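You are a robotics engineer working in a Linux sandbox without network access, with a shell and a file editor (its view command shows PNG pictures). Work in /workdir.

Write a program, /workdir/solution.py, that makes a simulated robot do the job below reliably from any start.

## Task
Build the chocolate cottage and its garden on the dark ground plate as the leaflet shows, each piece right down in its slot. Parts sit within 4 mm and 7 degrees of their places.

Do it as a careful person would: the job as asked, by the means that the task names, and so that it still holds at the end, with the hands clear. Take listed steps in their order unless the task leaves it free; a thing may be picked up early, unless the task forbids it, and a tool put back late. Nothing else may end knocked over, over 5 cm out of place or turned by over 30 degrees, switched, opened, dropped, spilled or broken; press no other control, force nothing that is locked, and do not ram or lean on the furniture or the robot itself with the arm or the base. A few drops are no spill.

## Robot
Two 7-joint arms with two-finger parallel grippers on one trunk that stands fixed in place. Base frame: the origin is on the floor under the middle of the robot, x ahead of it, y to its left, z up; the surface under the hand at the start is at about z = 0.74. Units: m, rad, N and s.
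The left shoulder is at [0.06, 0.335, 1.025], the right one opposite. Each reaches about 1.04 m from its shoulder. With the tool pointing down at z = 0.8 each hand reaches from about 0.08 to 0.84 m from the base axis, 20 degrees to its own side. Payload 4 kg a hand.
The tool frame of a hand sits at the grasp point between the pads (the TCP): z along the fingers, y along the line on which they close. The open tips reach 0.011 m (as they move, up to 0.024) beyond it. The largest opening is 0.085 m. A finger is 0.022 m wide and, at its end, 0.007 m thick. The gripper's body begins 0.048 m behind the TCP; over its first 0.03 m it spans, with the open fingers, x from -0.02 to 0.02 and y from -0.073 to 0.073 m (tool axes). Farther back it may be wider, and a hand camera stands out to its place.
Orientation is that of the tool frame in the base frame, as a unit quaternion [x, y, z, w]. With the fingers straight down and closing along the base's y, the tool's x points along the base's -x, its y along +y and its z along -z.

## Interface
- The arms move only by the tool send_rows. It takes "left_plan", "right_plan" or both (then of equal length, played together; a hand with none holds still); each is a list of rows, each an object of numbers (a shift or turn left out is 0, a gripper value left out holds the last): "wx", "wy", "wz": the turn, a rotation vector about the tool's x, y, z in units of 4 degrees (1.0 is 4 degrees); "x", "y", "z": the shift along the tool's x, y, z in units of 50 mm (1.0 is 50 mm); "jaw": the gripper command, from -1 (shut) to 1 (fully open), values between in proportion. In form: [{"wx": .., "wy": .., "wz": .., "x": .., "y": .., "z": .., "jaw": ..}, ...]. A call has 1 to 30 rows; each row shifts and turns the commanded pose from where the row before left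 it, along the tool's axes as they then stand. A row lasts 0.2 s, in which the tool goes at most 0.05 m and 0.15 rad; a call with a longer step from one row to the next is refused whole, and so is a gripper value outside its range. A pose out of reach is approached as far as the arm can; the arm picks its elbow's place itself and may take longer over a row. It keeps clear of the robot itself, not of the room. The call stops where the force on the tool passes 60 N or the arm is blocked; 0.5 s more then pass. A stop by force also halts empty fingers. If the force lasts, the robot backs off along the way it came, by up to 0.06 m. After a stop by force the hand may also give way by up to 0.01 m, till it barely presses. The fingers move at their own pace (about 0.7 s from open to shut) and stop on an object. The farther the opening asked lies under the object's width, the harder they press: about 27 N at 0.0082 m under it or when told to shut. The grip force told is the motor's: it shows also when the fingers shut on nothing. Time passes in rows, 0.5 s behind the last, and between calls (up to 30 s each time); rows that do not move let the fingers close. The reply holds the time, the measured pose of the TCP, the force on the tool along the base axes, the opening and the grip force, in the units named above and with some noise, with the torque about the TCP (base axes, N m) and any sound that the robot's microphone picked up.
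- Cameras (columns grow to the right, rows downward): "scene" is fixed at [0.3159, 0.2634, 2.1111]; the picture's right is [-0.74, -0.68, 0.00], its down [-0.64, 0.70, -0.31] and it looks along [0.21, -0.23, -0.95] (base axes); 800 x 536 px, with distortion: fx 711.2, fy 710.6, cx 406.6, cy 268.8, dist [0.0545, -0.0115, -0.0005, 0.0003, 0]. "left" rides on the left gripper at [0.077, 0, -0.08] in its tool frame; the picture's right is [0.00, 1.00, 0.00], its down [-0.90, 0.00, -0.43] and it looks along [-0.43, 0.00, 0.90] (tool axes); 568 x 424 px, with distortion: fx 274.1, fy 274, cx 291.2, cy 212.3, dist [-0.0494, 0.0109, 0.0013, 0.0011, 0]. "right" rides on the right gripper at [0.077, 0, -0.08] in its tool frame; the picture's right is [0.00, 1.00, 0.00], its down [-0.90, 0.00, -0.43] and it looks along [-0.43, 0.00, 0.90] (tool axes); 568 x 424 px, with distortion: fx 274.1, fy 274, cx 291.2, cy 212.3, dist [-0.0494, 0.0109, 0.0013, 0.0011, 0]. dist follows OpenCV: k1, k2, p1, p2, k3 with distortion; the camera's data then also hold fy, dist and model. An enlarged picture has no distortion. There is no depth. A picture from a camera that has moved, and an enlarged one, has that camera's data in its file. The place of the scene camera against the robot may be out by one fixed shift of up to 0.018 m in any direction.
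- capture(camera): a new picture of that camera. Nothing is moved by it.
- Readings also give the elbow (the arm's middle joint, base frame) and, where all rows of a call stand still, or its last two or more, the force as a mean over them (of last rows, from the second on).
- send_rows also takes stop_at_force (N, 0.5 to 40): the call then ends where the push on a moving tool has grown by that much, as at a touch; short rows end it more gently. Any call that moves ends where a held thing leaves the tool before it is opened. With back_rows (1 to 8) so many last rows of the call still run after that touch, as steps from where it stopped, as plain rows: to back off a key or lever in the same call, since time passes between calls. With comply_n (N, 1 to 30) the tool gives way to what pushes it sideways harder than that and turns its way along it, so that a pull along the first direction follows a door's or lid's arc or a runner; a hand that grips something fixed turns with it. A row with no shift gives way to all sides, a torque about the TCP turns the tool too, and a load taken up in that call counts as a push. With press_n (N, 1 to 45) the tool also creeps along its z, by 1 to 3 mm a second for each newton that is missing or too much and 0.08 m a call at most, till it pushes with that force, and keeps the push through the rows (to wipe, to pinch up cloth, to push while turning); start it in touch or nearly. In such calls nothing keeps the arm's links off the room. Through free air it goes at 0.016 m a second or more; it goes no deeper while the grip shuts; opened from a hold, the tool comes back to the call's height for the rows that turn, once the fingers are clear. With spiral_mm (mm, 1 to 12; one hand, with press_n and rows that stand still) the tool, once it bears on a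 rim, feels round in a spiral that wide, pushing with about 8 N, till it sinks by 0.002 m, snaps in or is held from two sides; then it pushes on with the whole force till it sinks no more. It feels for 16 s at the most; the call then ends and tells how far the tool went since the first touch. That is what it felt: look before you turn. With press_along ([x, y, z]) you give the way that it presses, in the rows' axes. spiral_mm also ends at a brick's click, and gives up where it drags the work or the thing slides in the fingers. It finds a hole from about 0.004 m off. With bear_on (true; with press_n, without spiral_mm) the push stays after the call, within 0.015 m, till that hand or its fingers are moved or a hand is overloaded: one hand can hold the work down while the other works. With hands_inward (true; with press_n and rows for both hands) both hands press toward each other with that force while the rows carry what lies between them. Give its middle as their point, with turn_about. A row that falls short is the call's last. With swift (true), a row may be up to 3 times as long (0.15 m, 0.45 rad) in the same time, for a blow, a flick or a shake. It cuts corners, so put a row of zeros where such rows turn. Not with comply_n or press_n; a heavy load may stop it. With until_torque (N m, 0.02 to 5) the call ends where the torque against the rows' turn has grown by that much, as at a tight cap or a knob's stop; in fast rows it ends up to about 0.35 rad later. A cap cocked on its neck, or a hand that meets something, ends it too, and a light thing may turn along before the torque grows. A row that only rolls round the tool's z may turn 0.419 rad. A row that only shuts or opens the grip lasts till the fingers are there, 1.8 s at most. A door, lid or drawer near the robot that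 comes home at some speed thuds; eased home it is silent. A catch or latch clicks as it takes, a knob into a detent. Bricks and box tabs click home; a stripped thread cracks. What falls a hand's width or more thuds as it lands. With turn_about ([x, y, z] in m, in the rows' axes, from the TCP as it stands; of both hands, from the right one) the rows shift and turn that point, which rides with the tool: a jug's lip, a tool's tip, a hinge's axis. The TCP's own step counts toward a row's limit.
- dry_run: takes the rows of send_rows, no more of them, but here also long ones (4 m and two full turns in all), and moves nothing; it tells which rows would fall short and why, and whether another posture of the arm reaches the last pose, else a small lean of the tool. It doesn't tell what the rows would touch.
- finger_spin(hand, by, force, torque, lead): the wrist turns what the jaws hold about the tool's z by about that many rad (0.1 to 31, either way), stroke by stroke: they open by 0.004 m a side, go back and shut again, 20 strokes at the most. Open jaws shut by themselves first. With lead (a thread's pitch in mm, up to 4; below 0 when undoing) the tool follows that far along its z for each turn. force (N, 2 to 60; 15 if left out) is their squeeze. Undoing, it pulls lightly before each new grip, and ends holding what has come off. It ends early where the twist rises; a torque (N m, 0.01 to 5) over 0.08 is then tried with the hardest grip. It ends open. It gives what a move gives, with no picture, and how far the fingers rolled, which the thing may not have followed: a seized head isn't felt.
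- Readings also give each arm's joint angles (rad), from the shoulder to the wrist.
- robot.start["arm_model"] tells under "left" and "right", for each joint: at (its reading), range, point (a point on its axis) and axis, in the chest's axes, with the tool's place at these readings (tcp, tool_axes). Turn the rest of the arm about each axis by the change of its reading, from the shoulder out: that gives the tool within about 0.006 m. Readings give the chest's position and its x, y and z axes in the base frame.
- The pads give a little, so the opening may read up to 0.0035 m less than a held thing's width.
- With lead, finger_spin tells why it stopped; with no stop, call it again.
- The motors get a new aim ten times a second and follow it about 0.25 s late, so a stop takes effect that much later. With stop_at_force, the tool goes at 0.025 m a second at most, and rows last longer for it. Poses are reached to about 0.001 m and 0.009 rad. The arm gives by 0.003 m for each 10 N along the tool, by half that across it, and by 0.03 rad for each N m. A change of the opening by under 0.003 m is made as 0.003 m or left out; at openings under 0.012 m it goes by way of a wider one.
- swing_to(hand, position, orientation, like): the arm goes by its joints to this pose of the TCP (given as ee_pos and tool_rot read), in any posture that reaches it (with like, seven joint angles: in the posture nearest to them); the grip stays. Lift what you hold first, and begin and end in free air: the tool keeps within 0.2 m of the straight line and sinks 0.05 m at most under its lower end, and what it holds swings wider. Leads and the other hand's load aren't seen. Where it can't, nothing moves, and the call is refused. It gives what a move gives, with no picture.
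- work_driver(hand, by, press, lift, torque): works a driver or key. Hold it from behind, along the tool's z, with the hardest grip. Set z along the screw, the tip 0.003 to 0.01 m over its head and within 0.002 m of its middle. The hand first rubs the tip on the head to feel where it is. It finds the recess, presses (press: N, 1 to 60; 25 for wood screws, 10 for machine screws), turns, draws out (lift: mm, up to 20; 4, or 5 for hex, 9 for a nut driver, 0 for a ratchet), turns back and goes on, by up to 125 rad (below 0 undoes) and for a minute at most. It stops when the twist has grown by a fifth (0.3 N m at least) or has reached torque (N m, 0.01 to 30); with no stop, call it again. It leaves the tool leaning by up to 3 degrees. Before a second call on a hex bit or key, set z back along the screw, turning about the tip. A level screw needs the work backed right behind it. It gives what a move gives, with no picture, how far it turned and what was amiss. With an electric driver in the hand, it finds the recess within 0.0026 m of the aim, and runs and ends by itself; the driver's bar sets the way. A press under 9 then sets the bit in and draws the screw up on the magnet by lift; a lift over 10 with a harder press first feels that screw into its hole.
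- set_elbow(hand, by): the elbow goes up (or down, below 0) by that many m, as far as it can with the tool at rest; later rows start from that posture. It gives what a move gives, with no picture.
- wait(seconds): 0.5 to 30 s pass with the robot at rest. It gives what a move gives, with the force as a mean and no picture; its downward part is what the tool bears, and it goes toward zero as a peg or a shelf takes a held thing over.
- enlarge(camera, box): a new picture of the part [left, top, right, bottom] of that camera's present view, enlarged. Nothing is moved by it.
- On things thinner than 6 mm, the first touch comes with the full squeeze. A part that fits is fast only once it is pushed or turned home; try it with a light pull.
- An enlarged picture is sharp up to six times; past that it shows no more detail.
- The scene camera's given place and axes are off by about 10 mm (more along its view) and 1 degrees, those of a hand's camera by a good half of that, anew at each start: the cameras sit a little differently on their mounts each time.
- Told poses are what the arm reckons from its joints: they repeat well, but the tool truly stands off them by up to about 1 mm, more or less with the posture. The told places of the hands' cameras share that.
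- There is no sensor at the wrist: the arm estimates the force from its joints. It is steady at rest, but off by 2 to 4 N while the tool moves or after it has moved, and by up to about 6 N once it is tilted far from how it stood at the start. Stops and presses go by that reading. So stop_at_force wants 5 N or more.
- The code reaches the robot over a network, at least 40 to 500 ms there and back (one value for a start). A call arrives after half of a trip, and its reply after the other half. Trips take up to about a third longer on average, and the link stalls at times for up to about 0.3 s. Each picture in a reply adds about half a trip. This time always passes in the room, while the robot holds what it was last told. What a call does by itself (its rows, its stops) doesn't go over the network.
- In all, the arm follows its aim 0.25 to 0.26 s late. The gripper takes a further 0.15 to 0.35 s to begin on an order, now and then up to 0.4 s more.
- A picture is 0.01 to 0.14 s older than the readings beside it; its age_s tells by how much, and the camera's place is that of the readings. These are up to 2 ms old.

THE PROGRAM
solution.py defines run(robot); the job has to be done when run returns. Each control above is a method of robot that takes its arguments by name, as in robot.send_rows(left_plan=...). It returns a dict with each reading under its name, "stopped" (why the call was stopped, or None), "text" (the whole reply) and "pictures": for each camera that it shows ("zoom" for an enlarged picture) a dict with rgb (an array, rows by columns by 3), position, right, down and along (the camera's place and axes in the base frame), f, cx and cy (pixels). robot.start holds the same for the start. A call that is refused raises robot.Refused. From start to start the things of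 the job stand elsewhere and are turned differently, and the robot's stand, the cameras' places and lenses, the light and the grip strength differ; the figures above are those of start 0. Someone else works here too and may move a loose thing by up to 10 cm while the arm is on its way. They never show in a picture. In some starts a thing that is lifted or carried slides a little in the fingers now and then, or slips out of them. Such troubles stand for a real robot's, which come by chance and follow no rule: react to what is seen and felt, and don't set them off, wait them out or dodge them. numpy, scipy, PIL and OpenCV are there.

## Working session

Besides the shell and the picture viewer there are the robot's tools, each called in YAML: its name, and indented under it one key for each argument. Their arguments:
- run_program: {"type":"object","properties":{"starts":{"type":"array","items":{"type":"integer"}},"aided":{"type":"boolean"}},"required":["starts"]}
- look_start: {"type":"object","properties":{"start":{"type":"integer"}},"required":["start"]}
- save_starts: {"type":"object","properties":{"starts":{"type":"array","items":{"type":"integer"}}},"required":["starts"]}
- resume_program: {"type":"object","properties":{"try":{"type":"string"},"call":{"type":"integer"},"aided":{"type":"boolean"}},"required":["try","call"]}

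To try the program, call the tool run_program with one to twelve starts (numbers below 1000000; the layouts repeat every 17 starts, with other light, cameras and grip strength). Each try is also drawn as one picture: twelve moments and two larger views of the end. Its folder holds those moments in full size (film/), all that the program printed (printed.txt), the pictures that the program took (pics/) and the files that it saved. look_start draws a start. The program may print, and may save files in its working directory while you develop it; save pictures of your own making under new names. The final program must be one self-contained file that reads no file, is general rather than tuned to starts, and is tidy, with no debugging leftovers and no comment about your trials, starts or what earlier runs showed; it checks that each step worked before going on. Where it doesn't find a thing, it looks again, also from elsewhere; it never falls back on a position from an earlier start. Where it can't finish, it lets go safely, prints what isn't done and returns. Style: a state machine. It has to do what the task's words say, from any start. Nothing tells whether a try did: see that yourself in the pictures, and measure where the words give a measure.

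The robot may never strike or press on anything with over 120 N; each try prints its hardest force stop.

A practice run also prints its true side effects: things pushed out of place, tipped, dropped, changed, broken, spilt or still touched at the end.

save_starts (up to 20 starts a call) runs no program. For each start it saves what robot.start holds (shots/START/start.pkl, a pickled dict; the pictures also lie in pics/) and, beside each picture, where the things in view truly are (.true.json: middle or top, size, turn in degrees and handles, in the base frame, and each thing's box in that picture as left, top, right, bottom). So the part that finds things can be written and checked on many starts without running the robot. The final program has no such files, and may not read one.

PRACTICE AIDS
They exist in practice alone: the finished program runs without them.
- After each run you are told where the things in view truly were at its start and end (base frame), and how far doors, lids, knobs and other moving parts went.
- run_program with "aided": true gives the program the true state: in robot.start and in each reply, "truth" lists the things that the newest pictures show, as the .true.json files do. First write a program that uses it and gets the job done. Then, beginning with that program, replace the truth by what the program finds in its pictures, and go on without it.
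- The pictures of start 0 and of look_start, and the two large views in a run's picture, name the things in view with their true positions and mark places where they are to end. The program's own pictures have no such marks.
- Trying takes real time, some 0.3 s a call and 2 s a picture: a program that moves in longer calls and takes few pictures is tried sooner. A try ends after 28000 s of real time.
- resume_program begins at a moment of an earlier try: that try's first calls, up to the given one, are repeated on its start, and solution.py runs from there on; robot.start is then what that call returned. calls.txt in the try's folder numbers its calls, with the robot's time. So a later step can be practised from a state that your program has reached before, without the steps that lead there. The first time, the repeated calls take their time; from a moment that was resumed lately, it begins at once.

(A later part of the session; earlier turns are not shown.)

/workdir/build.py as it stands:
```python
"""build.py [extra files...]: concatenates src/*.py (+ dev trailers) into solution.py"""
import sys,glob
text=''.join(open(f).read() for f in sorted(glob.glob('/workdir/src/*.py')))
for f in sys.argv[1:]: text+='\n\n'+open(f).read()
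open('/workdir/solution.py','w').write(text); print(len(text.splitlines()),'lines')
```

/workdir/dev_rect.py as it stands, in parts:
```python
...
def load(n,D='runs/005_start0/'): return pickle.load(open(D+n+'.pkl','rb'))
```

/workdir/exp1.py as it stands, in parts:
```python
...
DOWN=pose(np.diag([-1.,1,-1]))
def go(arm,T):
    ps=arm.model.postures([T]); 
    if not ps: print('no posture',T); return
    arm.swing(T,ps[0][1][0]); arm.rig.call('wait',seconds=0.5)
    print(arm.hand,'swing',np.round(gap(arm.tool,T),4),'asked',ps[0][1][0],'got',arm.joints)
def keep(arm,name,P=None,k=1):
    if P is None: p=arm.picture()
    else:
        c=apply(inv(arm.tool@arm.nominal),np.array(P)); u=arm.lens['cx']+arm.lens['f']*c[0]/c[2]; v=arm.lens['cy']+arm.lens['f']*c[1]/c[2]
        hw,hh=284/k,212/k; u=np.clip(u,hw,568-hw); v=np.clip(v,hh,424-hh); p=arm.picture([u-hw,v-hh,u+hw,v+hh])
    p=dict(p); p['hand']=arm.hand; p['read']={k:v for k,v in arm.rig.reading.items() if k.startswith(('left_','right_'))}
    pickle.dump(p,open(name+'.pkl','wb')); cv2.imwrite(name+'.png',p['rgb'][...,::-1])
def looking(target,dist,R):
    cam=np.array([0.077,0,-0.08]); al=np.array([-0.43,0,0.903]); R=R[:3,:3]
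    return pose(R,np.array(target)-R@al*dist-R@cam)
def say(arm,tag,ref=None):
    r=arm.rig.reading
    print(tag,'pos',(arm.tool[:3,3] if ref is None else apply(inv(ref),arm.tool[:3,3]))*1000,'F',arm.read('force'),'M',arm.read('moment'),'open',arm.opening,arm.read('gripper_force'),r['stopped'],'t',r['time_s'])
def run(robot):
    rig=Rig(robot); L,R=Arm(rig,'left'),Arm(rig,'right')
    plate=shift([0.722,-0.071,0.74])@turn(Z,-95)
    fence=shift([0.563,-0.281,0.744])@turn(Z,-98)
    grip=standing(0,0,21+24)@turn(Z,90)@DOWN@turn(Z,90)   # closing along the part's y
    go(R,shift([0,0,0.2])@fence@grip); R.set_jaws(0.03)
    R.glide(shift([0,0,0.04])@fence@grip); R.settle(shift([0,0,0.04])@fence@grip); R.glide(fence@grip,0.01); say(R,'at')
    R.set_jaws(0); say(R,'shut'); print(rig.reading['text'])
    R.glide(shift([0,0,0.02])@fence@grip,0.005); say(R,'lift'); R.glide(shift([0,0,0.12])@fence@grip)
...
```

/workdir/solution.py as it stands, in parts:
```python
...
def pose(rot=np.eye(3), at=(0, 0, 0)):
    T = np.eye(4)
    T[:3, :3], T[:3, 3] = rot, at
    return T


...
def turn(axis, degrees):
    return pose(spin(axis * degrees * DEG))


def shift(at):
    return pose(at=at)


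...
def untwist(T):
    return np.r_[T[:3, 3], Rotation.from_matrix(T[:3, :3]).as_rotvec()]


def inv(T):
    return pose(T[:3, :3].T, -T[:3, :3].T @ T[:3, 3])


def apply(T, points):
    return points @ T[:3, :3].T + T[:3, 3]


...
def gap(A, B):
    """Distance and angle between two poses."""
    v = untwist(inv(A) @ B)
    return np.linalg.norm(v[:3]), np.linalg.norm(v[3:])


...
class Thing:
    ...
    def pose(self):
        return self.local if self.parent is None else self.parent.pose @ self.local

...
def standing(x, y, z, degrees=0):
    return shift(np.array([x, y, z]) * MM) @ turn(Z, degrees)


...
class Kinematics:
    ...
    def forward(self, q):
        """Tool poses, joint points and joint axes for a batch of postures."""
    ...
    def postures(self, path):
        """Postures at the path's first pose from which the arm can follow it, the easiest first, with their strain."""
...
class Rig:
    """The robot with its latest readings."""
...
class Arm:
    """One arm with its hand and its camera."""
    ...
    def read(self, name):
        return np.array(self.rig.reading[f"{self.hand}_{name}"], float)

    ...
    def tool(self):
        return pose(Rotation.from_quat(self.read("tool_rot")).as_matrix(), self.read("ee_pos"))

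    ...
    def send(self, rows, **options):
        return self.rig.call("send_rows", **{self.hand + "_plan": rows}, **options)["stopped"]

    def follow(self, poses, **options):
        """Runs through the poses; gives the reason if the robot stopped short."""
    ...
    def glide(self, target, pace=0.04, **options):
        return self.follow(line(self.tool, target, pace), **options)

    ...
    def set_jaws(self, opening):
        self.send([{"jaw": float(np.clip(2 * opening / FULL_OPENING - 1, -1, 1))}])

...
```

View /workdir/v/a.png

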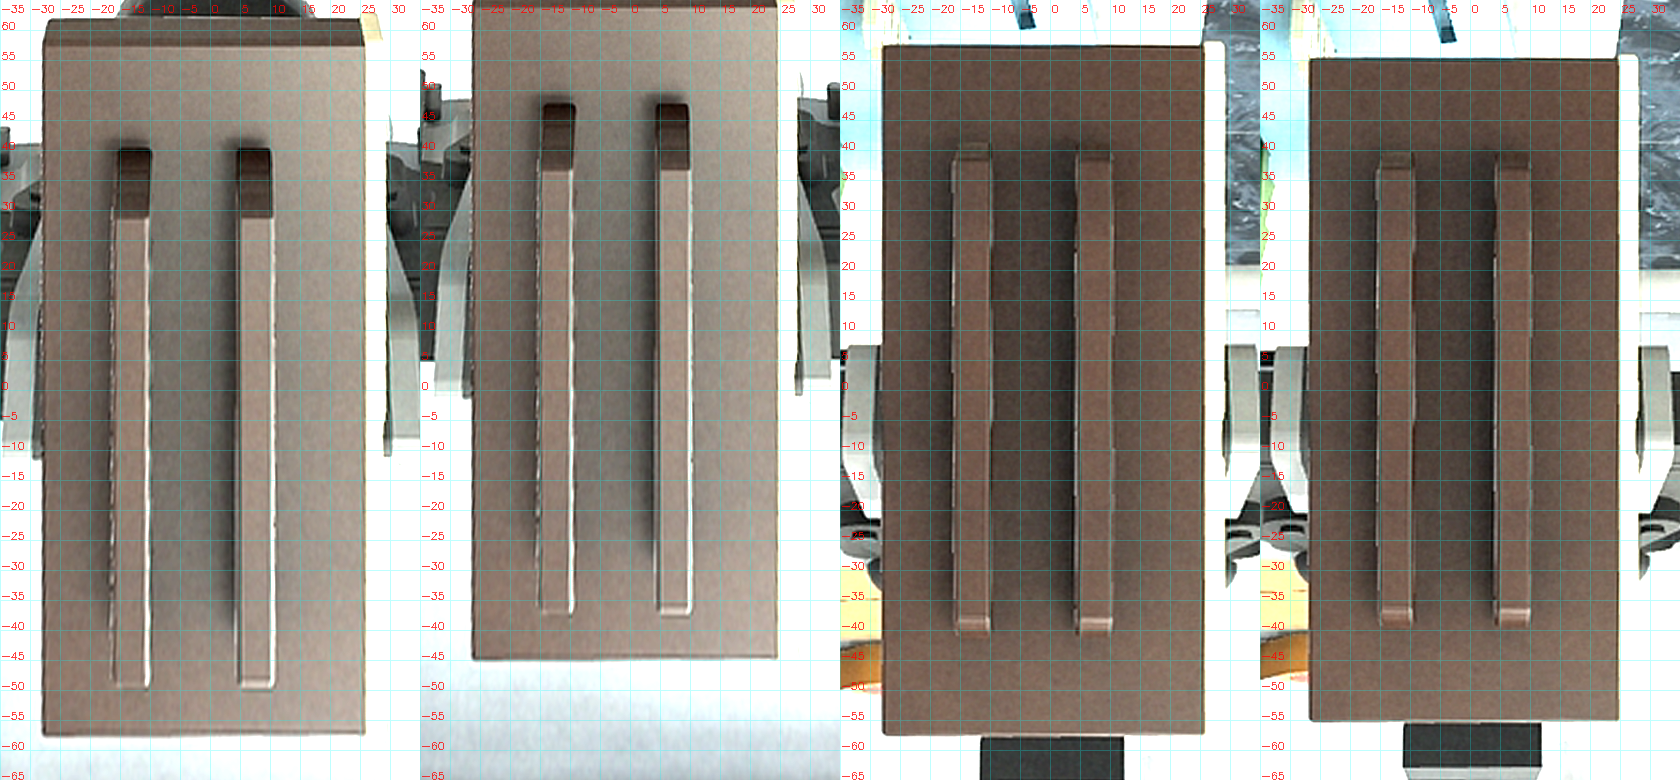

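View /workdir/v/a.png

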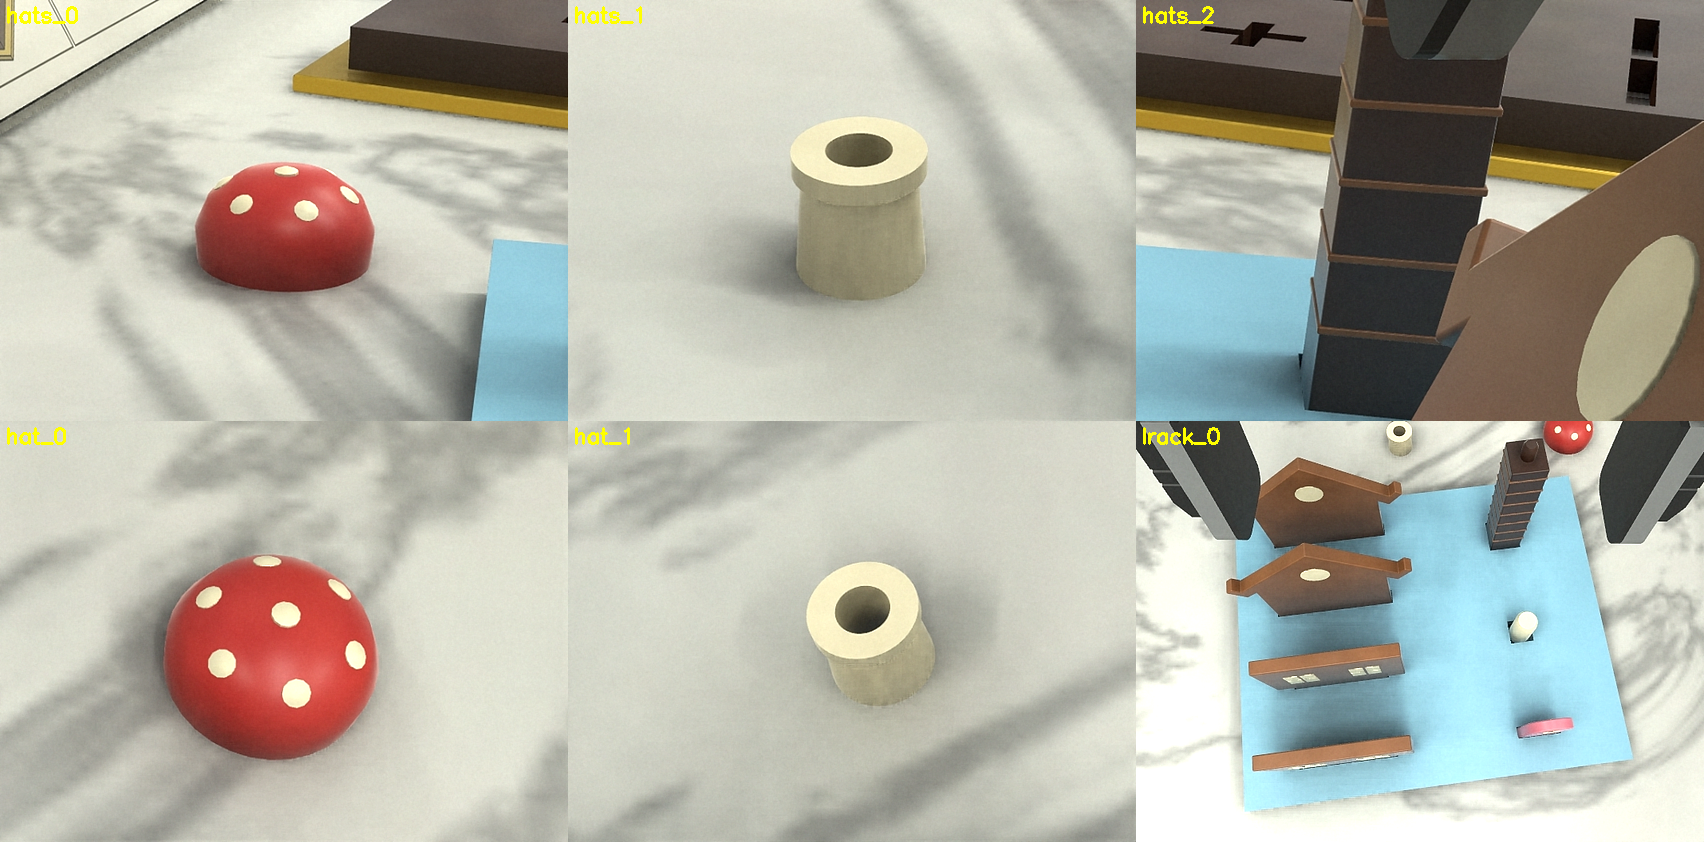

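```bash
cd /workdir; python3 - <<'EOF'
s=open('exp1.py').read(); head=s[:s.index('def run(robot)')]
head=head.replace('''def go(arm,T):''','''def go(arm,T):
    ps=arm.model.postures([T]); 
    if not ps: print('no posture',T); return
    q0=arm.joints; q1=min((p[1][0] for p in ps),key=lambda q:np.abs(q-q0).max())
    P=arm.model.forward(q0+np.linspace(0,1,400)[:,None]*(q1-q0))[0]; P[0]=arm.tool; P[-1]=T; out=[0]
    for k in range(1,400):
        d,a=gap(P[out[-1]],P[k])
        if d>0.04 or a>0.125 or k==399: out.append(k)
    t=arm.rig.reading['time_s']; st=arm.follow([P[k] for k in out[1:]])
    print(arm.hand,'rows',len(out),'minz',P[:,2,3].min().round(3),st,np.array(gap(arm.tool,T))*1000,'asked',q1,'got',arm.joints,arm.rig.reading['time_s']-t)
def go2(arm,T):''')
open('exp_head.py','w').write(head)
EOF
cat > exp2.py <<'EOF'
def spiral(arm,mm,n=10):
    d=arm.tool[:3,:3].T@-Z
    st=arm.send([{}],press_n=n,spiral_mm=mm,press_along=d.tolist()); print('   ',[l for l in arm.rig.reading['text'].splitlines() if not l.startswith(('left_','right_','chest','time','left joints','right joints'))])
def run(robot):
    rig=Rig(robot); L,R=Arm(rig,'left'),Arm(rig,'right')
    plate=shift([0.722,-0.071,0.74])@turn(Z,-95)
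    gable=shift([0.66,0.334,0.744])@turn(Z,-82)
    grip=standing(0,0,68)@turn(Y,-25)@DOWN@turn(Z,180)@shift([0,0,-0.0243])
    print(gable@grip)
    go(L,shift([0,0,0.2])@gable@grip); L.set_jaws(0.025)
    L.glide(shift([0,0,0.05])@gable@grip); L.glide(gable@grip,0.01); say(L,'at')
    L.set_jaws(0); say(L,'shut')
    L.glide(shift([0,0,0.02])@gable@grip,0.005); L.glide(shift([0,0,0.14])@gable@grip)
    slot=plate@standing(5,-24,8)
    go(R,looking(slot[:3,3]+[0,0,0.04],0.3,turn(Z,70)@turn(Y,-30)@DOWN))
    L.glide(shift([0,0,0.14])@slot@grip); ref=slot@grip@pose(grip[:3,:3].T)
    for n,(dx,dy,a,mm) in enumerate([(0,0,0,3),(0,2,0,3),(2,-2,0,4),(-3,1.5,0,4),(1,1,0.8,3),(-1,-1,-1.2,3),(0,-1.2,0,2)]):
        top=slot@standing(dx,dy,13,a)@grip
        L.glide(top); say(L,f'--- {dx} {dy} {a} above',ref)
        L.glide(slot@standing(dx,dy,-4,a)@grip,0.002,stop_at_force=8); say(L,'down',ref)
        if apply(inv(ref),L.tool[:3,3])[2]>0.004:
            spiral(L,mm); say(L,'spiral',ref); print(np.degrees(untwist(inv(slot@grip)@L.tool)[3:]))
        keep(R,f'g{n}',slot[:3,3]+[0,0,0.045],3)
        L.glide(shift([0,0,0.015])@L.tool,0.005); say(L,'up',ref)
    L.glide(slot@standing(0,0,-4)@grip,0.002,stop_at_force=8); spiral(L,3); say(L,'end',ref); L.set_jaws(0.02); L.glide(shift([0,0,0.15])@L.tool); keep(R,'gend',slot[:3,3]+[0,0,0.045],3)
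    go(R,shift([0.45,-0.3,1.03])@DOWN)
    for name,at,z,w,dx,to,offs in (('hat',[0.802,0.167,0.74],5.5,0.06,0.005,[0.642,0.21,0.777],(0,1,2,3,4,0)),('top',[0.79,0.294,0.74],7,0.045,0,[0.711,0.22,0.8555],(0,1,2,3,0))):
        g0=shift([dx,0,0])@standing(0,0,z)@turn(Y,-20)@DOWN@turn(Z,180)@shift([0,0,-0.0235]); g=shift(at)@g0
        go(L,shift([-0.05,0,0.2])@g); L.set_jaws(w); L.glide(g@shift([0,0,-0.04])); L.glide(g,0.01,stop_at_force=8); say(L,name+' at'); L.set_jaws(0); say(L,'shut'); keep(L,name+'held')
        L.glide(shift([0,0,0.05])@g); L.glide(shift([-0.05,0,0.22])@g)
        show=shift([0.6,0.1,1.03])@turn(Z,-90)@turn(Y,-70)@DOWN@turn(Z,180)
        go(L,show)
        for n,el in enumerate((65,40)):
            go(R,looking(show[:3,3]+[0,-0.02,0],0.24,turn(Z,90)@turn(Y,-el-25)@DOWN)); keep(R,f'{name}u{n}',show[:3,3]+[0,-0.02,-0.005],5)
        go(R,shift([0.45,-0.3,1.03])@DOWN)
        go(L,shift([-0.05,0,0.22])@g)
        t=shift(to)@turn(Z,-60)@g0; ref=shift(t[:3,3]); go(L,shift([0,0,0.12])@t)
        for dy in offs:
            L.glide(shift([0,dy/1000,0.005])@t); L.glide(shift([0,dy/1000,-0.02])@t,0.002,stop_at_force=8); say(L,f'{name} on {dy}',ref); L.glide(shift([0,0,0.015])@L.tool,0.005)
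        L.glide(shift([0,0,-0.02])@t,0.002,stop_at_force=8); say(L,'final',ref); L.set_jaws(w); L.glide(shift([0,0,0.15])@t)
EOF
python3 build.py exp_head.py exp2.py; python3 - <<'EOF'
import pickle,time
exec(open('/workdir/solution.py').read())
st=pickle.load(open('/workdir/shots/0/start.pkl','rb'))
class Rb: start=st
rig=Rig(Rb); L,R=Arm(rig,'left'),Arm(rig,'right')
plate=shift([0.722,-0.071,0.74])@turn(Z,-95)
gable=shift([0.66,0.334,0.744])@turn(Z,-82);slot=plate@standing(5,-24,8)
grip=standing(0,0,68)@turn(Y,-25)@DOWN@turn(Z,180)@shift([0,0,-0.0243])
show=shift([0.6,0.1,1.03])@turn(Z,-90)@turn(Y,-70)@DOWN@turn(Z,180)
g0=standing(0,0,5)@turn(Y,-20)@DOWN@turn(Z,180)@shift([0,0,-0.0235])
for a,T in ((L,gable@grip),(L,slot@grip),(L,shift([0,0,.14])@slot@grip),(R,looking(slot[:3,3]+[0,0,0.04],0.3,turn(Z,70)@turn(Y,-30)@DOWN)),(L,show),(L,shift([0.642,0.21,0.777])@turn(Z,-60)@g0),(R,looking(show[:3,3]+[0,-0.02,0],0.24,turn(Z,90)@turn(Y,-90)@DOWN)),(R,looking(show[:3,3]+[0,-0.02,0],0.24,turn(Z,90)@turn(Y,-65)@DOWN))):
    print(T[:3].T.tolist().__class__, T[:3,0],T[:3,2],T[:3,3],[(round(c,2),q[0]) for c,q in a.model.postures([T])][:1])
EOF
```

```text
950 lines
<class 'list'> [ 0.13 -0.9   0.42] [ 0.06 -0.42 -0.91] [0.66 0.34 0.83] [(np.float64(0.0), array([-0.32,  0.92, -0.15,  1.22, -0.36,  1.07,  1.84]))]
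<class 'list'> [-0.08 -0.9   0.42] [-0.04 -0.42 -0.91] [ 0.7  -0.06  0.84] [(np.float64(0.79), array([ 0.21,  1.31, -0.94,  0.53,  0.51,  1.28,  1.1 ]))]
<class 'list'> [-0.08 -0.9   0.42] [-0.04 -0.42 -0.91] [ 0.7  -0.06  0.98] []
<class 'list'> [-0.3  -0.81 -0.5 ] [ 0.17  0.47 -0.87] [ 0.65 -0.21  0.93] [(np.float64(0.0), array([-0.54,  0.91, -1.  ,  1.39,  0.34,  0.89, -2.23]))]
<class 'list'> [ 0.   -0.34  0.94] [ 0.   -0.94 -0.34] [0.6  0.1  1.03] [(np.float64(0.0), array([-0.58,  0.98, -0.93,  1.43, -0.59,  1.01,  1.87]))]
<class 'list'> [ 0.47 -0.81  0.34] [ 0.17 -0.3  -0.94] [0.64 0.22 0.8 ] [(np.float64(0.0), array([-0.46,  1.04, -0.95,  1.53,  0.77,  0.74,  0.42]))]
<class 'list'> [-0. -0. -1.] [ 0.  1. -0.] [ 0.6  -0.06  1.  ] [(np.float64(0.12), array([-0.5 ,  1.19, -0.83,  1.49, -0.98,  1.06, -0.82]))]
<class 'list'> [-0.   -0.42 -0.91] [ 0.    0.91 -0.42] [ 0.6  -0.05  1.06] [(np.float64(0.0), array([-0.54,  0.97, -1.11,  1.38, -0.34,  0.92, -1.58]))]
```

```bash
cd /workdir; sed -i 's/grip=standing(0,0,68)@turn(Y,-25)/grip=standing(0,0,68)@turn(Y,-35)/; s/L.glide(shift(\[0,0,0.14\])@slot@grip); ref/L.glide(shift([-0.05,0.03,0.14])@slot@grip); ref/; s/L.glide(shift(\[0,0,0.15\])@L.tool); keep(R,.gend./L.glide(L.tool@shift([0,0,-0.15])); keep(R,"gend"/' exp2.py; grep -n "gend\|0.14" exp2.py | cut -c1-220; python3 build.py exp_head.py exp2.py
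```

```text
13:    L.glide(shift([0,0,0.02])@gable@grip,0.005); L.glide(shift([0,0,0.14])@gable@grip)
16:    L.glide(shift([-0.05,0.03,0.14])@slot@grip); ref=slot@grip@pose(grip[:3,:3].T)
25:    L.glide(slot@standing(0,0,-4)@grip,0.002,stop_at_force=8); spiral(L,3); say(L,'end',ref); L.set_jaws(0.02); L.glide(L.tool@shift([0,0,-0.15])); keep(R,"gend",slot[:3,3]+[0,0,0.045],3)
950 lines
```

run_program:
  starts: [0,17]

```text
start 0: the program ran to its end; ended at 317 s after 121 calls; force stops 0; side effects: ct cap broken; picture: runs/007_start0/film.png
truly, at the start (base frame, m): chocolate ground plate middle [0.722, -0.071, 0.748], turned -95.0 degrees; chocolate gable middle [0.709, 0.341, 0.792], turned -82.0 degrees; chocolate gable middle [0.66, 0.334, 0.792], turned -82.0 degrees; chocolate side wall middle [0.61, 0.327, 0.775], turned -82.0 degrees; chocolate side wall middle [0.561, 0.32, 0.775], turned -82.0 degrees; pink chocolate door middle [0.578, 0.201, 0.77], turned -82.0 degrees; chocolate chimney middle [0.711, 0.22, 0.799], turned -82.0 degrees; toadstool stalk middle [0.642, 0.21, 0.76], turned -82.0 degrees; lower tree half middle [0.662, -0.295, 0.787], turned -98.0 degrees; upper tree half middle [0.65, -0.384, 0.794], turned -98.0 degrees; chocolate fence middle [0.613, -0.288, 0.762], turned -98.0 degrees; chocolate fence middle [0.6, -0.377, 0.762], turned -98.0 degrees; chocolate fence middle [0.563, -0.281, 0.762], turned -98.0 degrees; chocolate roof middle [0.789, -0.274, 0.749], turned -93.0 degrees; chocolate roof middle [0.832, -0.379, 0.749], turned -111.0 degrees; wafer roll middle [0.726, -0.507, 0.745], turned -119.0 degrees
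truly, at the end (base frame, m): chocolate ground plate middle [0.716, -0.071, 0.748], turned -95.0 degrees; chocolate gable middle [0.709, 0.341, 0.792], turned -82.0 degrees; chocolate gable middle [0.7, -0.076, 0.805], turned -95.0 degrees; chocolate side wall middle [0.61, 0.327, 0.775], turned -82.0 degrees; chocolate side wall middle [0.561, 0.32, 0.775], turned -82.0 degrees; pink chocolate door middle [0.578, 0.201, 0.77], turned -82.0 degrees; chocolate chimney middle [0.712, 0.22, 0.799], turned -83.0 degrees; lower tree half middle [0.662, -0.295, 0.787], turned -98.0 degrees; upper tree half middle [0.65, -0.384, 0.794], turned -98.0 degrees; chocolate fence middle [0.613, -0.288, 0.762], turned -98.0 degrees; chocolate fence middle [0.6, -0.377, 0.762], turned -98.0 degrees; chocolate fence middle [0.563, -0.281, 0.762], turned -98.0 degrees; chocolate roof middle [0.789, -0.274, 0.749], turned -93.0 degrees; chocolate roof middle [0.832, -0.379, 0.749], turned -111.0 degrees; wafer roll middle [0.726, -0.507, 0.745], turned -119.0 degrees; chimney top middle [0.712, 0.22, 0.854], turned -128.0 degrees
inz 0.862 None [ 0.62 10.29] asked [-0.7   1.31 -1.5   1.42  0.15  0.89  1.32] got [-0.66  1.11 -1.18  1.43 -0.3   0.92  1.67] 3.8999999999999773
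right rows 21 minz 1.004 None [1.21 0.  ] asked [-0.6   1.34 -1.11  1.48 -0.67  0.89 -1.01] got [-0.55  1.25 -0.95  1.48 -0.85  0.99 -0.89] 5.100000000000023
right rows 5 minz 1.002 None [0.94 2.34] asked [-0.38  0.79 -0.68  1.39 -0.77  1.08 -1.3 ] got [-0.42  0.83 -0.78  1.38 -0.68  1.03 -1.35] 1.8000000000000114
right rows 22 minz 1.026 None [1.83 4.9 ] asked [-0.8   0.73 -1.6   1.64 -2.41 -1.55 -0.84] got [-0.8   0.57 -1.41  1.64 -2.57 -1.43 -0.67] 5.199999999999989
left rows 17 minz 0.904 None [0.62 1.34] asked [-0.01  0.68 -0.14  1.13  0.14  0.99 -0.14] got [ 0.04  0.67 -0.03  1.14  0.05  0.99 -0.09] 4.099999999999966
left rows 10 minz 0.977 None [1.13 1.54] asked [-0.29  0.86 -0.82  0.95  0.35  1.27  0.75] got [-0.16  0.77 -0.42  0.96  0.01  1.24  0.93] 2.400000000000034
top on 0 pos [  1.42  -0.76 -11.78] F [-1.   0.1  2. ] M [0.2  0.05 0.21] open 0.0152 27.1 stopped in row 13 (left hand): the force on the tool changed by as much as was asked; the commanded pose now lies on the row's line, as far along as the tool got t 286.9
top on 1 pos [  0.72   0.94 -11.98] F [0.  0.4 1. ] M [0.04 0.04 0.22] open 0.0152 27.2 stopped in row 13 (left hand): the force on the tool changed by as much as was asked; the commanded pose now lies on the row's line, as far along as the tool got t 292.3
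top on 2 pos [  0.72   1.64 -11.88] F [-1.6 -0.3  0.8] M [ 0.05 -0.28  0.29] open 0.0152 27.1 stopped in row 13 (left hand): the force on the tool changed by as much as was asked; the commanded pose now lies on the row's line, as far along as the tool got t 298.0
top on 3 pos [  0.42   2.94 -11.98] F [-1.  -0.8  1.6] M [ 0.16 -0.14  0.28] open 0.0152 26.2 stopped in row 13 (left hand): the force on the tool changed by as much as was asked; the commanded pose now lies on the row's line, as far along as the tool got t 303.5
top on 0 pos [  0.92   0.14 -11.78] F [-0.8 -0.3  1.4] M [0.28 0.   0.32] open 0.0152 26.7 stopped in row 13 (left hand): the force on the tool changed by as much as was asked; the commanded pose now lies on the row's line, as far along as the tool got t 309.2
final pos [  0.62  -0.56 -11.78] F [-0.3  1.2  1.6] M [0.14 0.   0.2 ] open 0.0152 26.9 stopped in row 12 (left hand): the force on the tool changed by as much as was asked; the commanded pose now lies on the row's line, as far along as the tool got t 313.7

start 17: the program ran to its end; ended at 353 s after 123 calls; force stops 0; side effects: ct pot broken; ct cap broken; picture: runs/007_start17/film.png
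truly, at the start (base frame, m): chocolate ground plate middle [0.722, -0.071, 0.748], turned -95.0 degrees; chocolate gable middle [0.709, 0.341, 0.792], turned -82.0 degrees; chocolate gable middle [0.66, 0.334, 0.792], turned -82.0 degrees; chocolate side wall middle [0.61, 0.327, 0.775], turned -82.0 degrees; chocolate side wall middle [0.561, 0.32, 0.775], turned -82.0 degrees; pink chocolate door middle [0.578, 0.201, 0.77], turned -82.0 degrees; chocolate chimney middle [0.711, 0.22, 0.799], turned -82.0 degrees; toadstool stalk middle [0.642, 0.21, 0.76], turned -82.0 degrees; lower tree half middle [0.662, -0.295, 0.787], turned -98.0 degrees; upper tree half middle [0.65, -0.384, 0.794], turned -98.0 degrees; chocolate fence middle [0.613, -0.288, 0.762], turned -98.0 degrees; chocolate fence middle [0.6, -0.377, 0.762], turned -98.0 degrees; chocolate fence middle [0.563, -0.281, 0.762], turned -98.0 degrees; chocolate roof middle [0.789, -0.274, 0.749], turned -93.0 degrees; chocolate roof middle [0.832, -0.379, 0.749], turned -111.0 degrees; wafer roll middle [0.726, -0.507, 0.745], turned -119.0 degrees
truly, at the end (base frame, m): chocolate ground plate middle [0.717, -0.073, 0.748], turned -95.0 degrees; chocolate gable middle [0.709, 0.341, 0.792], turned -82.0 degrees; chocolate gable middle [0.7, -0.076, 0.805], turned -95.0 degrees; pink chocolate door middle [0.578, 0.201, 0.77], turned -82.0 degrees; chocolate chimney middle [0.712, 0.22, 0.799], turned -82.0 degrees; lower tree half middle [0.662, -0.295, 0.787], turned -98.0 degrees; upper tree half middle [0.65, -0.384, 0.794], turned -98.0 degrees; chocolate fence middle [0.613, -0.288, 0.762], turned -98.0 degrees; chocolate fence middle [0.6, -0.377, 0.762], turned -98.0 degrees; chocolate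 fence middle [0.563, -0.281, 0.762], turned -98.0 degrees; chocolate roof middle [0.789, -0.274, 0.749], turned -93.0 degrees; chocolate roof middle [0.832, -0.379, 0.749], turned -111.0 degrees; wafer roll middle [0.726, -0.507, 0.745], turned -119.0 degrees; chimney top middle [0.711, 0.22, 0.861], turned -128.0 degrees; toadstool hat middle [0.643, 0.21, 0.782], turned -176.0 degrees; large slotted board middle [0.643, 0.276, 0.746], turned -82.0 degrees
 37.4 None t 292.9
left rows 17 minz 0.879 None [1.26 4.77] asked [-0.7   1.31 -1.5   1.42  0.15  0.89  1.32] got [-0.68  1.21 -1.34  1.42 -0.07  0.9   1.49] 4.0
right rows 22 minz 0.836 None [0.79 4.  ] asked [-0.5   1.19 -0.83  1.49 -0.98  1.07 -0.82] got [-0.09  1.   -0.03  1.5  -1.5   1.59 -0.65] 4.900000000000034
right rows 5 minz 1.003 None [0.69 7.32] asked [-0.18  0.71 -0.3   1.39 -1.02  1.24 -1.16] got [ 0.06  0.68  0.13  1.41 -1.24  1.42 -1.07] 1.8999999999999773
right rows 22 minz 1.004 None [1.52 9.17] asked [-0.8   0.73 -1.6   1.64 -2.41 -1.54 -0.84] got [ 0.92  0.34  1.14  1.69 -0.32  1.31 -2.86] 5.699999999999989
left rows 17 minz 0.889 None [0.85 6.65] asked [-0.01  0.68 -0.14  1.13  0.14  0.99 -0.14] got [-0.03  0.68 -0.18  1.14  0.18  0.98 -0.17] 3.900000000000034
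left rows 10 minz 0.977 None [0.84 3.73] asked [-0.33  0.9  -0.97  0.94  0.49  1.3   0.68] got [-0.23  0.81 -0.6   0.95  0.16  1.25  0.85] 2.599999999999966
top on 0 pos [ 0.52 -0.16 -2.58] F [ 0.2 -1.3  1. ] M [0.48 0.01 0.11] open 0.0129 38.2 stopped in row 9 (left hand): the force on the tool changed by as much as was asked; the commanded pose now lies on the row's line, as far along as the tool got t 323.8
top on 1 pos [ 0.42  0.84 -2.68] F [ 0.5 -1.4  1.4] M [ 0.43  0.09 -0.26] open 0.0129 38.0 stopped in row 10 (left hand): the force on the tool changed by as much as was asked; the commanded pose now lies on the row's line, as far along as the tool got t 328.9
top on 2 pos [-0.18  1.84 -2.58] F [-0.4 -0.9  1.5] M [ 0.37 -0.11  0.03] open 0.0129 37.8 stopped in row 9 (left hand): the force on the tool changed by as much as was asked; the commanded pose now lies on the row's line, as far along as the tool got t 334.0
top on 3 pos [ 1.52  2.84 -0.08] F [-0.1 -1.5  0.3] M [0.39 0.02 0.08] open 0.0129 38.0 stopped in row 8 (left hand): the force on the tool changed by as much as was asked; the commanded pose now lies on the row's line, as far along as the tool got t 338.8
top on 0 pos [ 1.02 -0.26 -2.68] F [0.1 0.4 1. ] M [ 0.37  0.06 -0.12] open 0.0129 37.4 stopped in row 9 (left hand): the force on the tool changed by as much as was asked; the commanded pose now lies on the row's line, as far along as the tool got t 343.9
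final pos [ 0.02  0.64 -2.58] F [-0.8 -0.2 -0.9] M [ 0.29 -0.12  0.03] open 0.0129 38.2 stopped in row 13 (left hand): the force on the tool changed by as much as was asked; the commanded pose now lies on the row's line, as far along as the tool got t 349.6
```

```bash
cd /workdir; ls runs; cut -c1-250 runs/007_start0/printed.txt | sed 's/; the commanded pose now.*got//; s/stopped in row \([0-9]*\) (left hand): the force on the tool changed by as much as was asked/STOP\1/'
```

```text
002_start0
003_start0
004_start0
005_start0
006_start0
007_start0
007_start17
[[ 0.11 -0.99  0.08  0.66]
 [-0.81 -0.14 -0.57  0.35]
 [ 0.57  0.   -0.82  0.83]
 [ 0.    0.    0.    1.  ]]
left rows 16 minz 0.981 None [0.75 3.62] asked [-0.54  0.83 -0.55  0.92 -0.21  1.48  1.6 ] got [-0.53  0.83 -0.52  0.92 -0.24  1.49  1.61] 3.6
at pos [658.1 347.3 831.7] F [-1.7  0.4 -0.6] M [ 0.15 -0.35  0.37] open 0.0245 0.0 None t 8.6
shut pos [658.1 347.4 832.2] F [-1.6  0.6 -0.7] M [ 0.12 -0.32  0.39] open 0.008 26.8 None t 10.1
right rows 40 minz 0.927 None [1.13 6.31] asked [-0.25  0.71 -0.37  1.4  -0.33  0.89 -1.74] got [-0.08  0.69 -0.07  1.41 -0.56  0.96 -1.59] 9.3
--- 0 0 0 above pos [ 0.37  0.36 13.79] F [-1.7  1.1  0.2] M [ 0.23 -0.22  0.22] open 0.008 26.8 None t 27.1
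down pos [-0.19 -0.19  0.19] F [-1.3  0.2  2. ] M [ 0.34 -0.38  0.46] open 0.008 26.6 STOP9 t 2
up pos [-0.26 -0.5  15.09] F [-2.   1.1 -1.5] M [ 0.11 -0.19  0.34] open 0.008 25.9 None t 31.4
--- 0 2 0 above pos [-0.03  1.43 12.19] F [-1.7  0.5 -1.5] M [ 0.22 -0.17  0.15] open 0.008 26.9 None t 32.3
down pos [0.17 2.55 8.79] F [-1.3  0.2  0.8] M [ 0.4  -0.04  0.13] open 0.008 27.3 STOP7 t 34.3
    ['the left tool went since the first touch: [-0.0044, -0.0001, -0.0092]', 'stopped in row 1 (left hand): it sank and bears again, or is held from two sides; the commanded pose is now the measured one']
spiral pos [ 0.47 -1.94 -0.11] F [-1.2  0.1  0.7] M [ 0.29 -0.2   0.39] open 0.008 26.7 stopped in row 1 (left hand): it sank and bears again, or is held from two sides; the commanded pose is now the measured one t 41.0
[0.89 0.4  1.15]
up pos [ 0.56 -1.83 14.59] F [-1.8  0.2 -1.1] M [ 0.21 -0.26  0.36] open 0.008 27.1 None t 42.7
--- 2 -2 0 above pos [ 2.92 -2.43 12.89] F [-0.9  0.6 -1.4] M [ 0.05 -0.23  0.29] open 0.008 26.5 None t 44.4
down pos [ 2.98 -2.02  8.79] F [-0.4  0.6  0.5] M [ 0.21 -0.05  0.26] open 0.008 27.2 STOP7 t 4
    ['the left tool went since the first touch: [-0.0028, -0.0023, -0.0063]']
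spiral pos [ 5.21 -4.53  2.29] F [3.2 0.1 6.7] M [-0.04 -0.4   0.21] open 0.008 26.5 None t 63.8
[0.97 0.9  0.42]
up pos [ 6.23 -8.16  8.69] F [ 0.7 -0.9  0. ] M [ 0.32 -0.33  0.22] open 0.008 27.1 None t 65.3
--- -3 1.5 0 above pos [-2.79  0.89 12.99] F [-1.2 -0.1 -0.2] M [ 0.24 -0.09  0.27] open 0.008 26.9 None t 66.3
down pos [-2.97  1.78 11.19] F [-1.6  0.   0.7] M [ 0.25 -0.16  0.32] open 0.008 26.6 STOP6 t 6
    ['the left tool went since the first touch: [-0.0039, -0.0015, -0.0047]']
spiral pos [-0.84 -1.95  6.39] F [-2.5 -4.9  8.1] M [ 0.08 -0.36  0.37] open 0.008 27.2 None t 85.5
[ 1.18  0.75 -0.79]
up pos [-6.63 -3.46 12.99] F [-1.6 -0.8 -1. ] M [ 0.23 -0.17  0.43] open 0.008 26.9 None t 87.0
--- 1 1 0.8 above pos [ 1.27  1.55 13.29] F [-1.2  0.7 -0.5] M [ 0.08 -0.23  0.27] open 0.008 27.0 None t 87.9
down pos [1.76 1.69 6.19] F [-1.8  1.   0.1] M [ 0.11 -0.28  0.37] open 0.008 26.9 STOP9 t 90.3
    ['the left tool went since the first touch: [0.0006, -0.0039, -0.0006]']
spiral pos [5.47 2.82 5.29] F [-0.1 -0.2  6.2] M [ 0.22 -0.34  0.38] open 0.008 27.4 None t 107.6
[0.93 0.47 0.23]
up pos [ 5.53 -0.19 13.19] F [-1.7 -0.5 -0.8] M [ 0.25 -0.25  0.4 ] open 0.008 27.0 None t 109.1
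--- -1 -1 -1.2 above pos [-1.03 -0.86 12.59] F [-2.2 -0.5 -0.4] M [ 0.34 -0.25  0.33] open 0.008 27.1 None t 110.0
down pos [-1.73  0.18  5.59] F [-1.9  0.6  0.9] M [ 0.19 -0.27  0.34] open 0.008 26.5 STOP9 t 1
    ['the left tool went since the first touch: [0.0023, 0.0075, -0.0003]']
spiral pos [-8.68  1.68  4.99] F [-4.3  0.8  8.6] M [ 0.25 -0.02  0.25] open 0.008 26.8 None t 122.0
[-0.56  0.53  1.2 ]
up pos [-9.55  1.3  12.89] F [-1.7  1.5 -1.7] M [ 0.03 -0.33  0.36] open 0.008 26.9 None t 123.7
--- 0 -1.2 0 above pos [-0.45 -0.61 14.09] F [-0.9  0.4 -1. ] M [ 0.24 -0.19  0.22] open 0.008 26.7 None t 124.6
down pos [-0.08 -1.38  5.39] F [-2.2  0.6  0.1] M [ 0.2  -0.28  0.27] open 0.008 26.8 STOP10 t 
    ['the left tool went since the first touch: [0.0007, -0.0001, -0.0005]']
spiral pos [-0.1  -0.08  4.59] F [-1.3 -1.1  6.7] M [0.03 0.1  0.23] open 0.008 26.7 None t 144.4
[-0.25  0.19  0.7 ]
up pos [-2.15 -0.76 12.89] F [-1.  1. -2.] M [ 0.03 -0.07  0.26] open 0.008 26.4 None t 146.2
    ['the left tool went since the first touch: [-0.0001, -0.0038, -0.0005]']
end pos [2.3  1.23 4.19] F [ 0.2 -0.8  6.1] M [ 0.25 -0.19  0.3 ] open 0.008 27.5 None t 165.8
right rows 21 minz 0.927 None [0.75 2.83] asked [-0.8   0.73 -1.6   1.64 -2.41 -1.55 -0.84] got [-0.77  0.5  -1.28  1.64 -2.66 -1.38 -0.57] 5.0
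left rows 15 minz 0.941 None [1.67 9.29] asked [ 0.12  0.82 -0.36  0.98  0.42  1.07 -0.48] got [ 0.32  0.78  0.11  1.01  0.01  1.01 -0.26] 3.5
hat at pos [798.8 166.8 766.7] F [ 0.2 -0.5  0.7] M [0.2  0.09 0.17] open 0.06 0.1 None t 183.2
shut pos [798.9 166.7 767.5] F [ 0.  -0.3  1.6] M [0.18 0.09 0.16] open 0.032 26.7 None t 185.2
left rows 18 minz 0.841 None [0.52 7.94] asked [-0.7   1.31 -1.5   1.42  0.15  0.89  1.32] got [-0.64  1.09 -1.13  1.42 -0.37  0.94  1.72] 4.100000000000023
right rows 21 minz 1.004 None [0.99 8.19] asked [-0.6   1.34 -1.11  1.48 -0.67  0.89 -1.01] got [-0.54  2.   -2.13  1.49 -2.26 -0.96  1.  ] 5.0
right rows 13 minz 0.939 None [0.79 6.49] asked [-0.18  0.71 -0.3   1.39 -1.02  1.24 -1.16] got [-0.51  1.52 -2.03  1.38 -2.22 -1.12  0.69] 4.199999999999989
right rows 17 minz 1.025 None [1.89 4.47] asked [-0.8   0.73 -1.6   1.64 -2.41 -1.55 -0.84] got [-0.8   0.69 -1.56  1.62 -2.45 -1.52 -0.79] 4.099999999999994
left rows 17 minz 0.913 None [0.73 6.65] asked [ 0.12  0.81 -0.37  0.93  0.42  1.12 -0.46] got [ 0.29  0.77  0.05  0.95  0.07  1.08 -0.29] 3.9000000000000057
left rows 10 minz 0.916 None [1.28 3.9 ] asked [-0.39  0.79 -0.83  1.4   0.37  0.92  0.66] got [-0.21  0.69 -0.45  1.41  0.    0.89  0.93] 2.5
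hat on 0 pos [ 0.42  0.07 -4.58] F [-0.7  1.   2.9] M [ 0.12 -0.04  0.17] open 0.0315 26.9 STOP9; the commanded pose now lies on the row's line, as far along as the tool go
hat on 1 pos [ 0.72  1.07 -4.48] F [-1.4 -0.3  1.8] M [ 0.11 -0.08  0.26] open 0.0312 26.6 STOP10; the commanded pose now lies on the row's line, as far along as the tool g
hat on 2 pos [ 1.32  1.27 -4.48] F [-1.4 -0.3  2. ] M [ 0.15 -0.11  0.23] open 0.0312 26.9 STOP10; the commanded pose now lies on the row's line, as far along as the tool g
hat on 3 pos [ 0.92  2.27 -4.38] F [-1.6 -0.9  2.7] M [ 0.31 -0.17  0.35] open 0.0312 27.3 STOP10; the commanded pose now lies on the row's line, as far along as the tool g
hat on 4 pos [ 0.52  3.77 -0.98] F [-1.1 -0.3  3.1] M [ 0.25 -0.18  0.18] open 0.0312 27.2 STOP7; the commanded pose now lies on the row's line, as far along as the tool go
hat on 0 pos [ 0.42 -0.63 -4.68] F [0.5 0.6 1.8] M [0.18 0.11 0.14] open 0.0312 26.4 STOP9 t 23
final pos [ 0.42 -0.03 -4.78] F [-1.9 -1.3  1.5] M [ 0.22 -0.18  0.39] open 0.0312 27.2 STOP12 
left rows 10 minz 0.953 None [1.94 8.27] asked [ 0.    0.69 -0.11  1.18  0.12  0.93 -0.13] got [ 0.05  0.69 -0.02  1.18  0.03  0.93 -0.07] 2.5
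top at pos [780.6 293.9 767. ] F [ 0.1 -0.2  0.5] M [0.15 0.11 0.35] open 0.0452 0.1 None t 254.7
shut pos [780.5 293.4 767.6] F [0.2 0.5 0.7] M [0.08 0.09 0.27] open 0.0152 26.5 None t 256.7
left rows 17 minz 0.862 None [ 0.62 10.29] asked [-0.7   1.31 -1.5   1.42  0.15  0.89  1.32] got [-0.66  1.11 -1.18  1.43 -0.3   0.92  1.67] 3.8999999999999773
right rows 21 minz 1.004 None [1.21 0.  ] asked [-0.6   1.34 -1.11  1.48 -0.67  0.89 -1.01] got [-0.55  1.25 -0.95  1.48 -0.85  0.99 -0.89] 5.100000000000023
right rows 5 minz 1.002 None [0.94 2.34] asked [-0.38  0.79 -0.68  1.39 -0.77  1.08 -1.3 ] got [-0.42  0.83 -0.78  1.38 -0.68  1.03 -1.35] 1.8000000000000114
right rows 22 minz 1.026 None [1.83 4.9 ] asked [-0.8   0.73 -1.6   1.64 -2.41 -1.55 -0.84] got [-0.8   0.57 -1.41  1.64 -2.57 -1.43 -0.67] 5.199999999999989
left rows 17 minz 0.904 None [0.62 1.34] asked [-0.01  0.68 -0.14  1.13  0.14  0.99 -0.14] got [ 0.04  0.67 -0.03  1.14  0.05  0.99 -0.09] 4.099999999999966
left rows 10 minz 0.977 None [1.13 1.54] asked [-0.29  0.86 -0.82  0.95  0.35  1.27  0.75] got [-0.16  0.77 -0.42  0.96  0.01  1.24  0.93] 2.400000000000034
top on 0 pos [  1.42  -0.76 -11.78] F [-1.   0.1  2. ] M [0.2  0.05 0.21] open 0.0152 27.1 STOP13; the commanded pose now lies on the row's line, as far along as the tool g
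top on 1 pos [  0.72   0.94 -11.98] F [0.  0.4 1. ] M [0.04 0.04 0.22] open 0.0152 27.2 STOP13 
top on 2 pos [  0.72   1.64 -11.88] F [-1.6 -0.3  0.8] M [ 0.05 -0.28  0.29] open 0.0152 27.1 STOP13; the commanded pose now lies on the row's line, as far along as the too
top on 3 pos [  0.42   2.94 -11.98] F [-1.  -0.8  1.6] M [ 0.16 -0.14  0.28] open 0.0152 26.2 STOP13; the commanded pose now lies on the row's line, as far along as the too
top on 0 pos [  0.92   0.14 -11.78] F [-0.8 -0.3  1.4] M [0.28 0.   0.32] open 0.0152 26.7 STOP13; the commanded pose now lies on the row's line, as far along as the tool g
final pos [  0.62  -0.56 -11.78] F [-0.3  1.2  1.6] M [0.14 0.   0.2 ] open 0.0152 26.9 STOP12 
```

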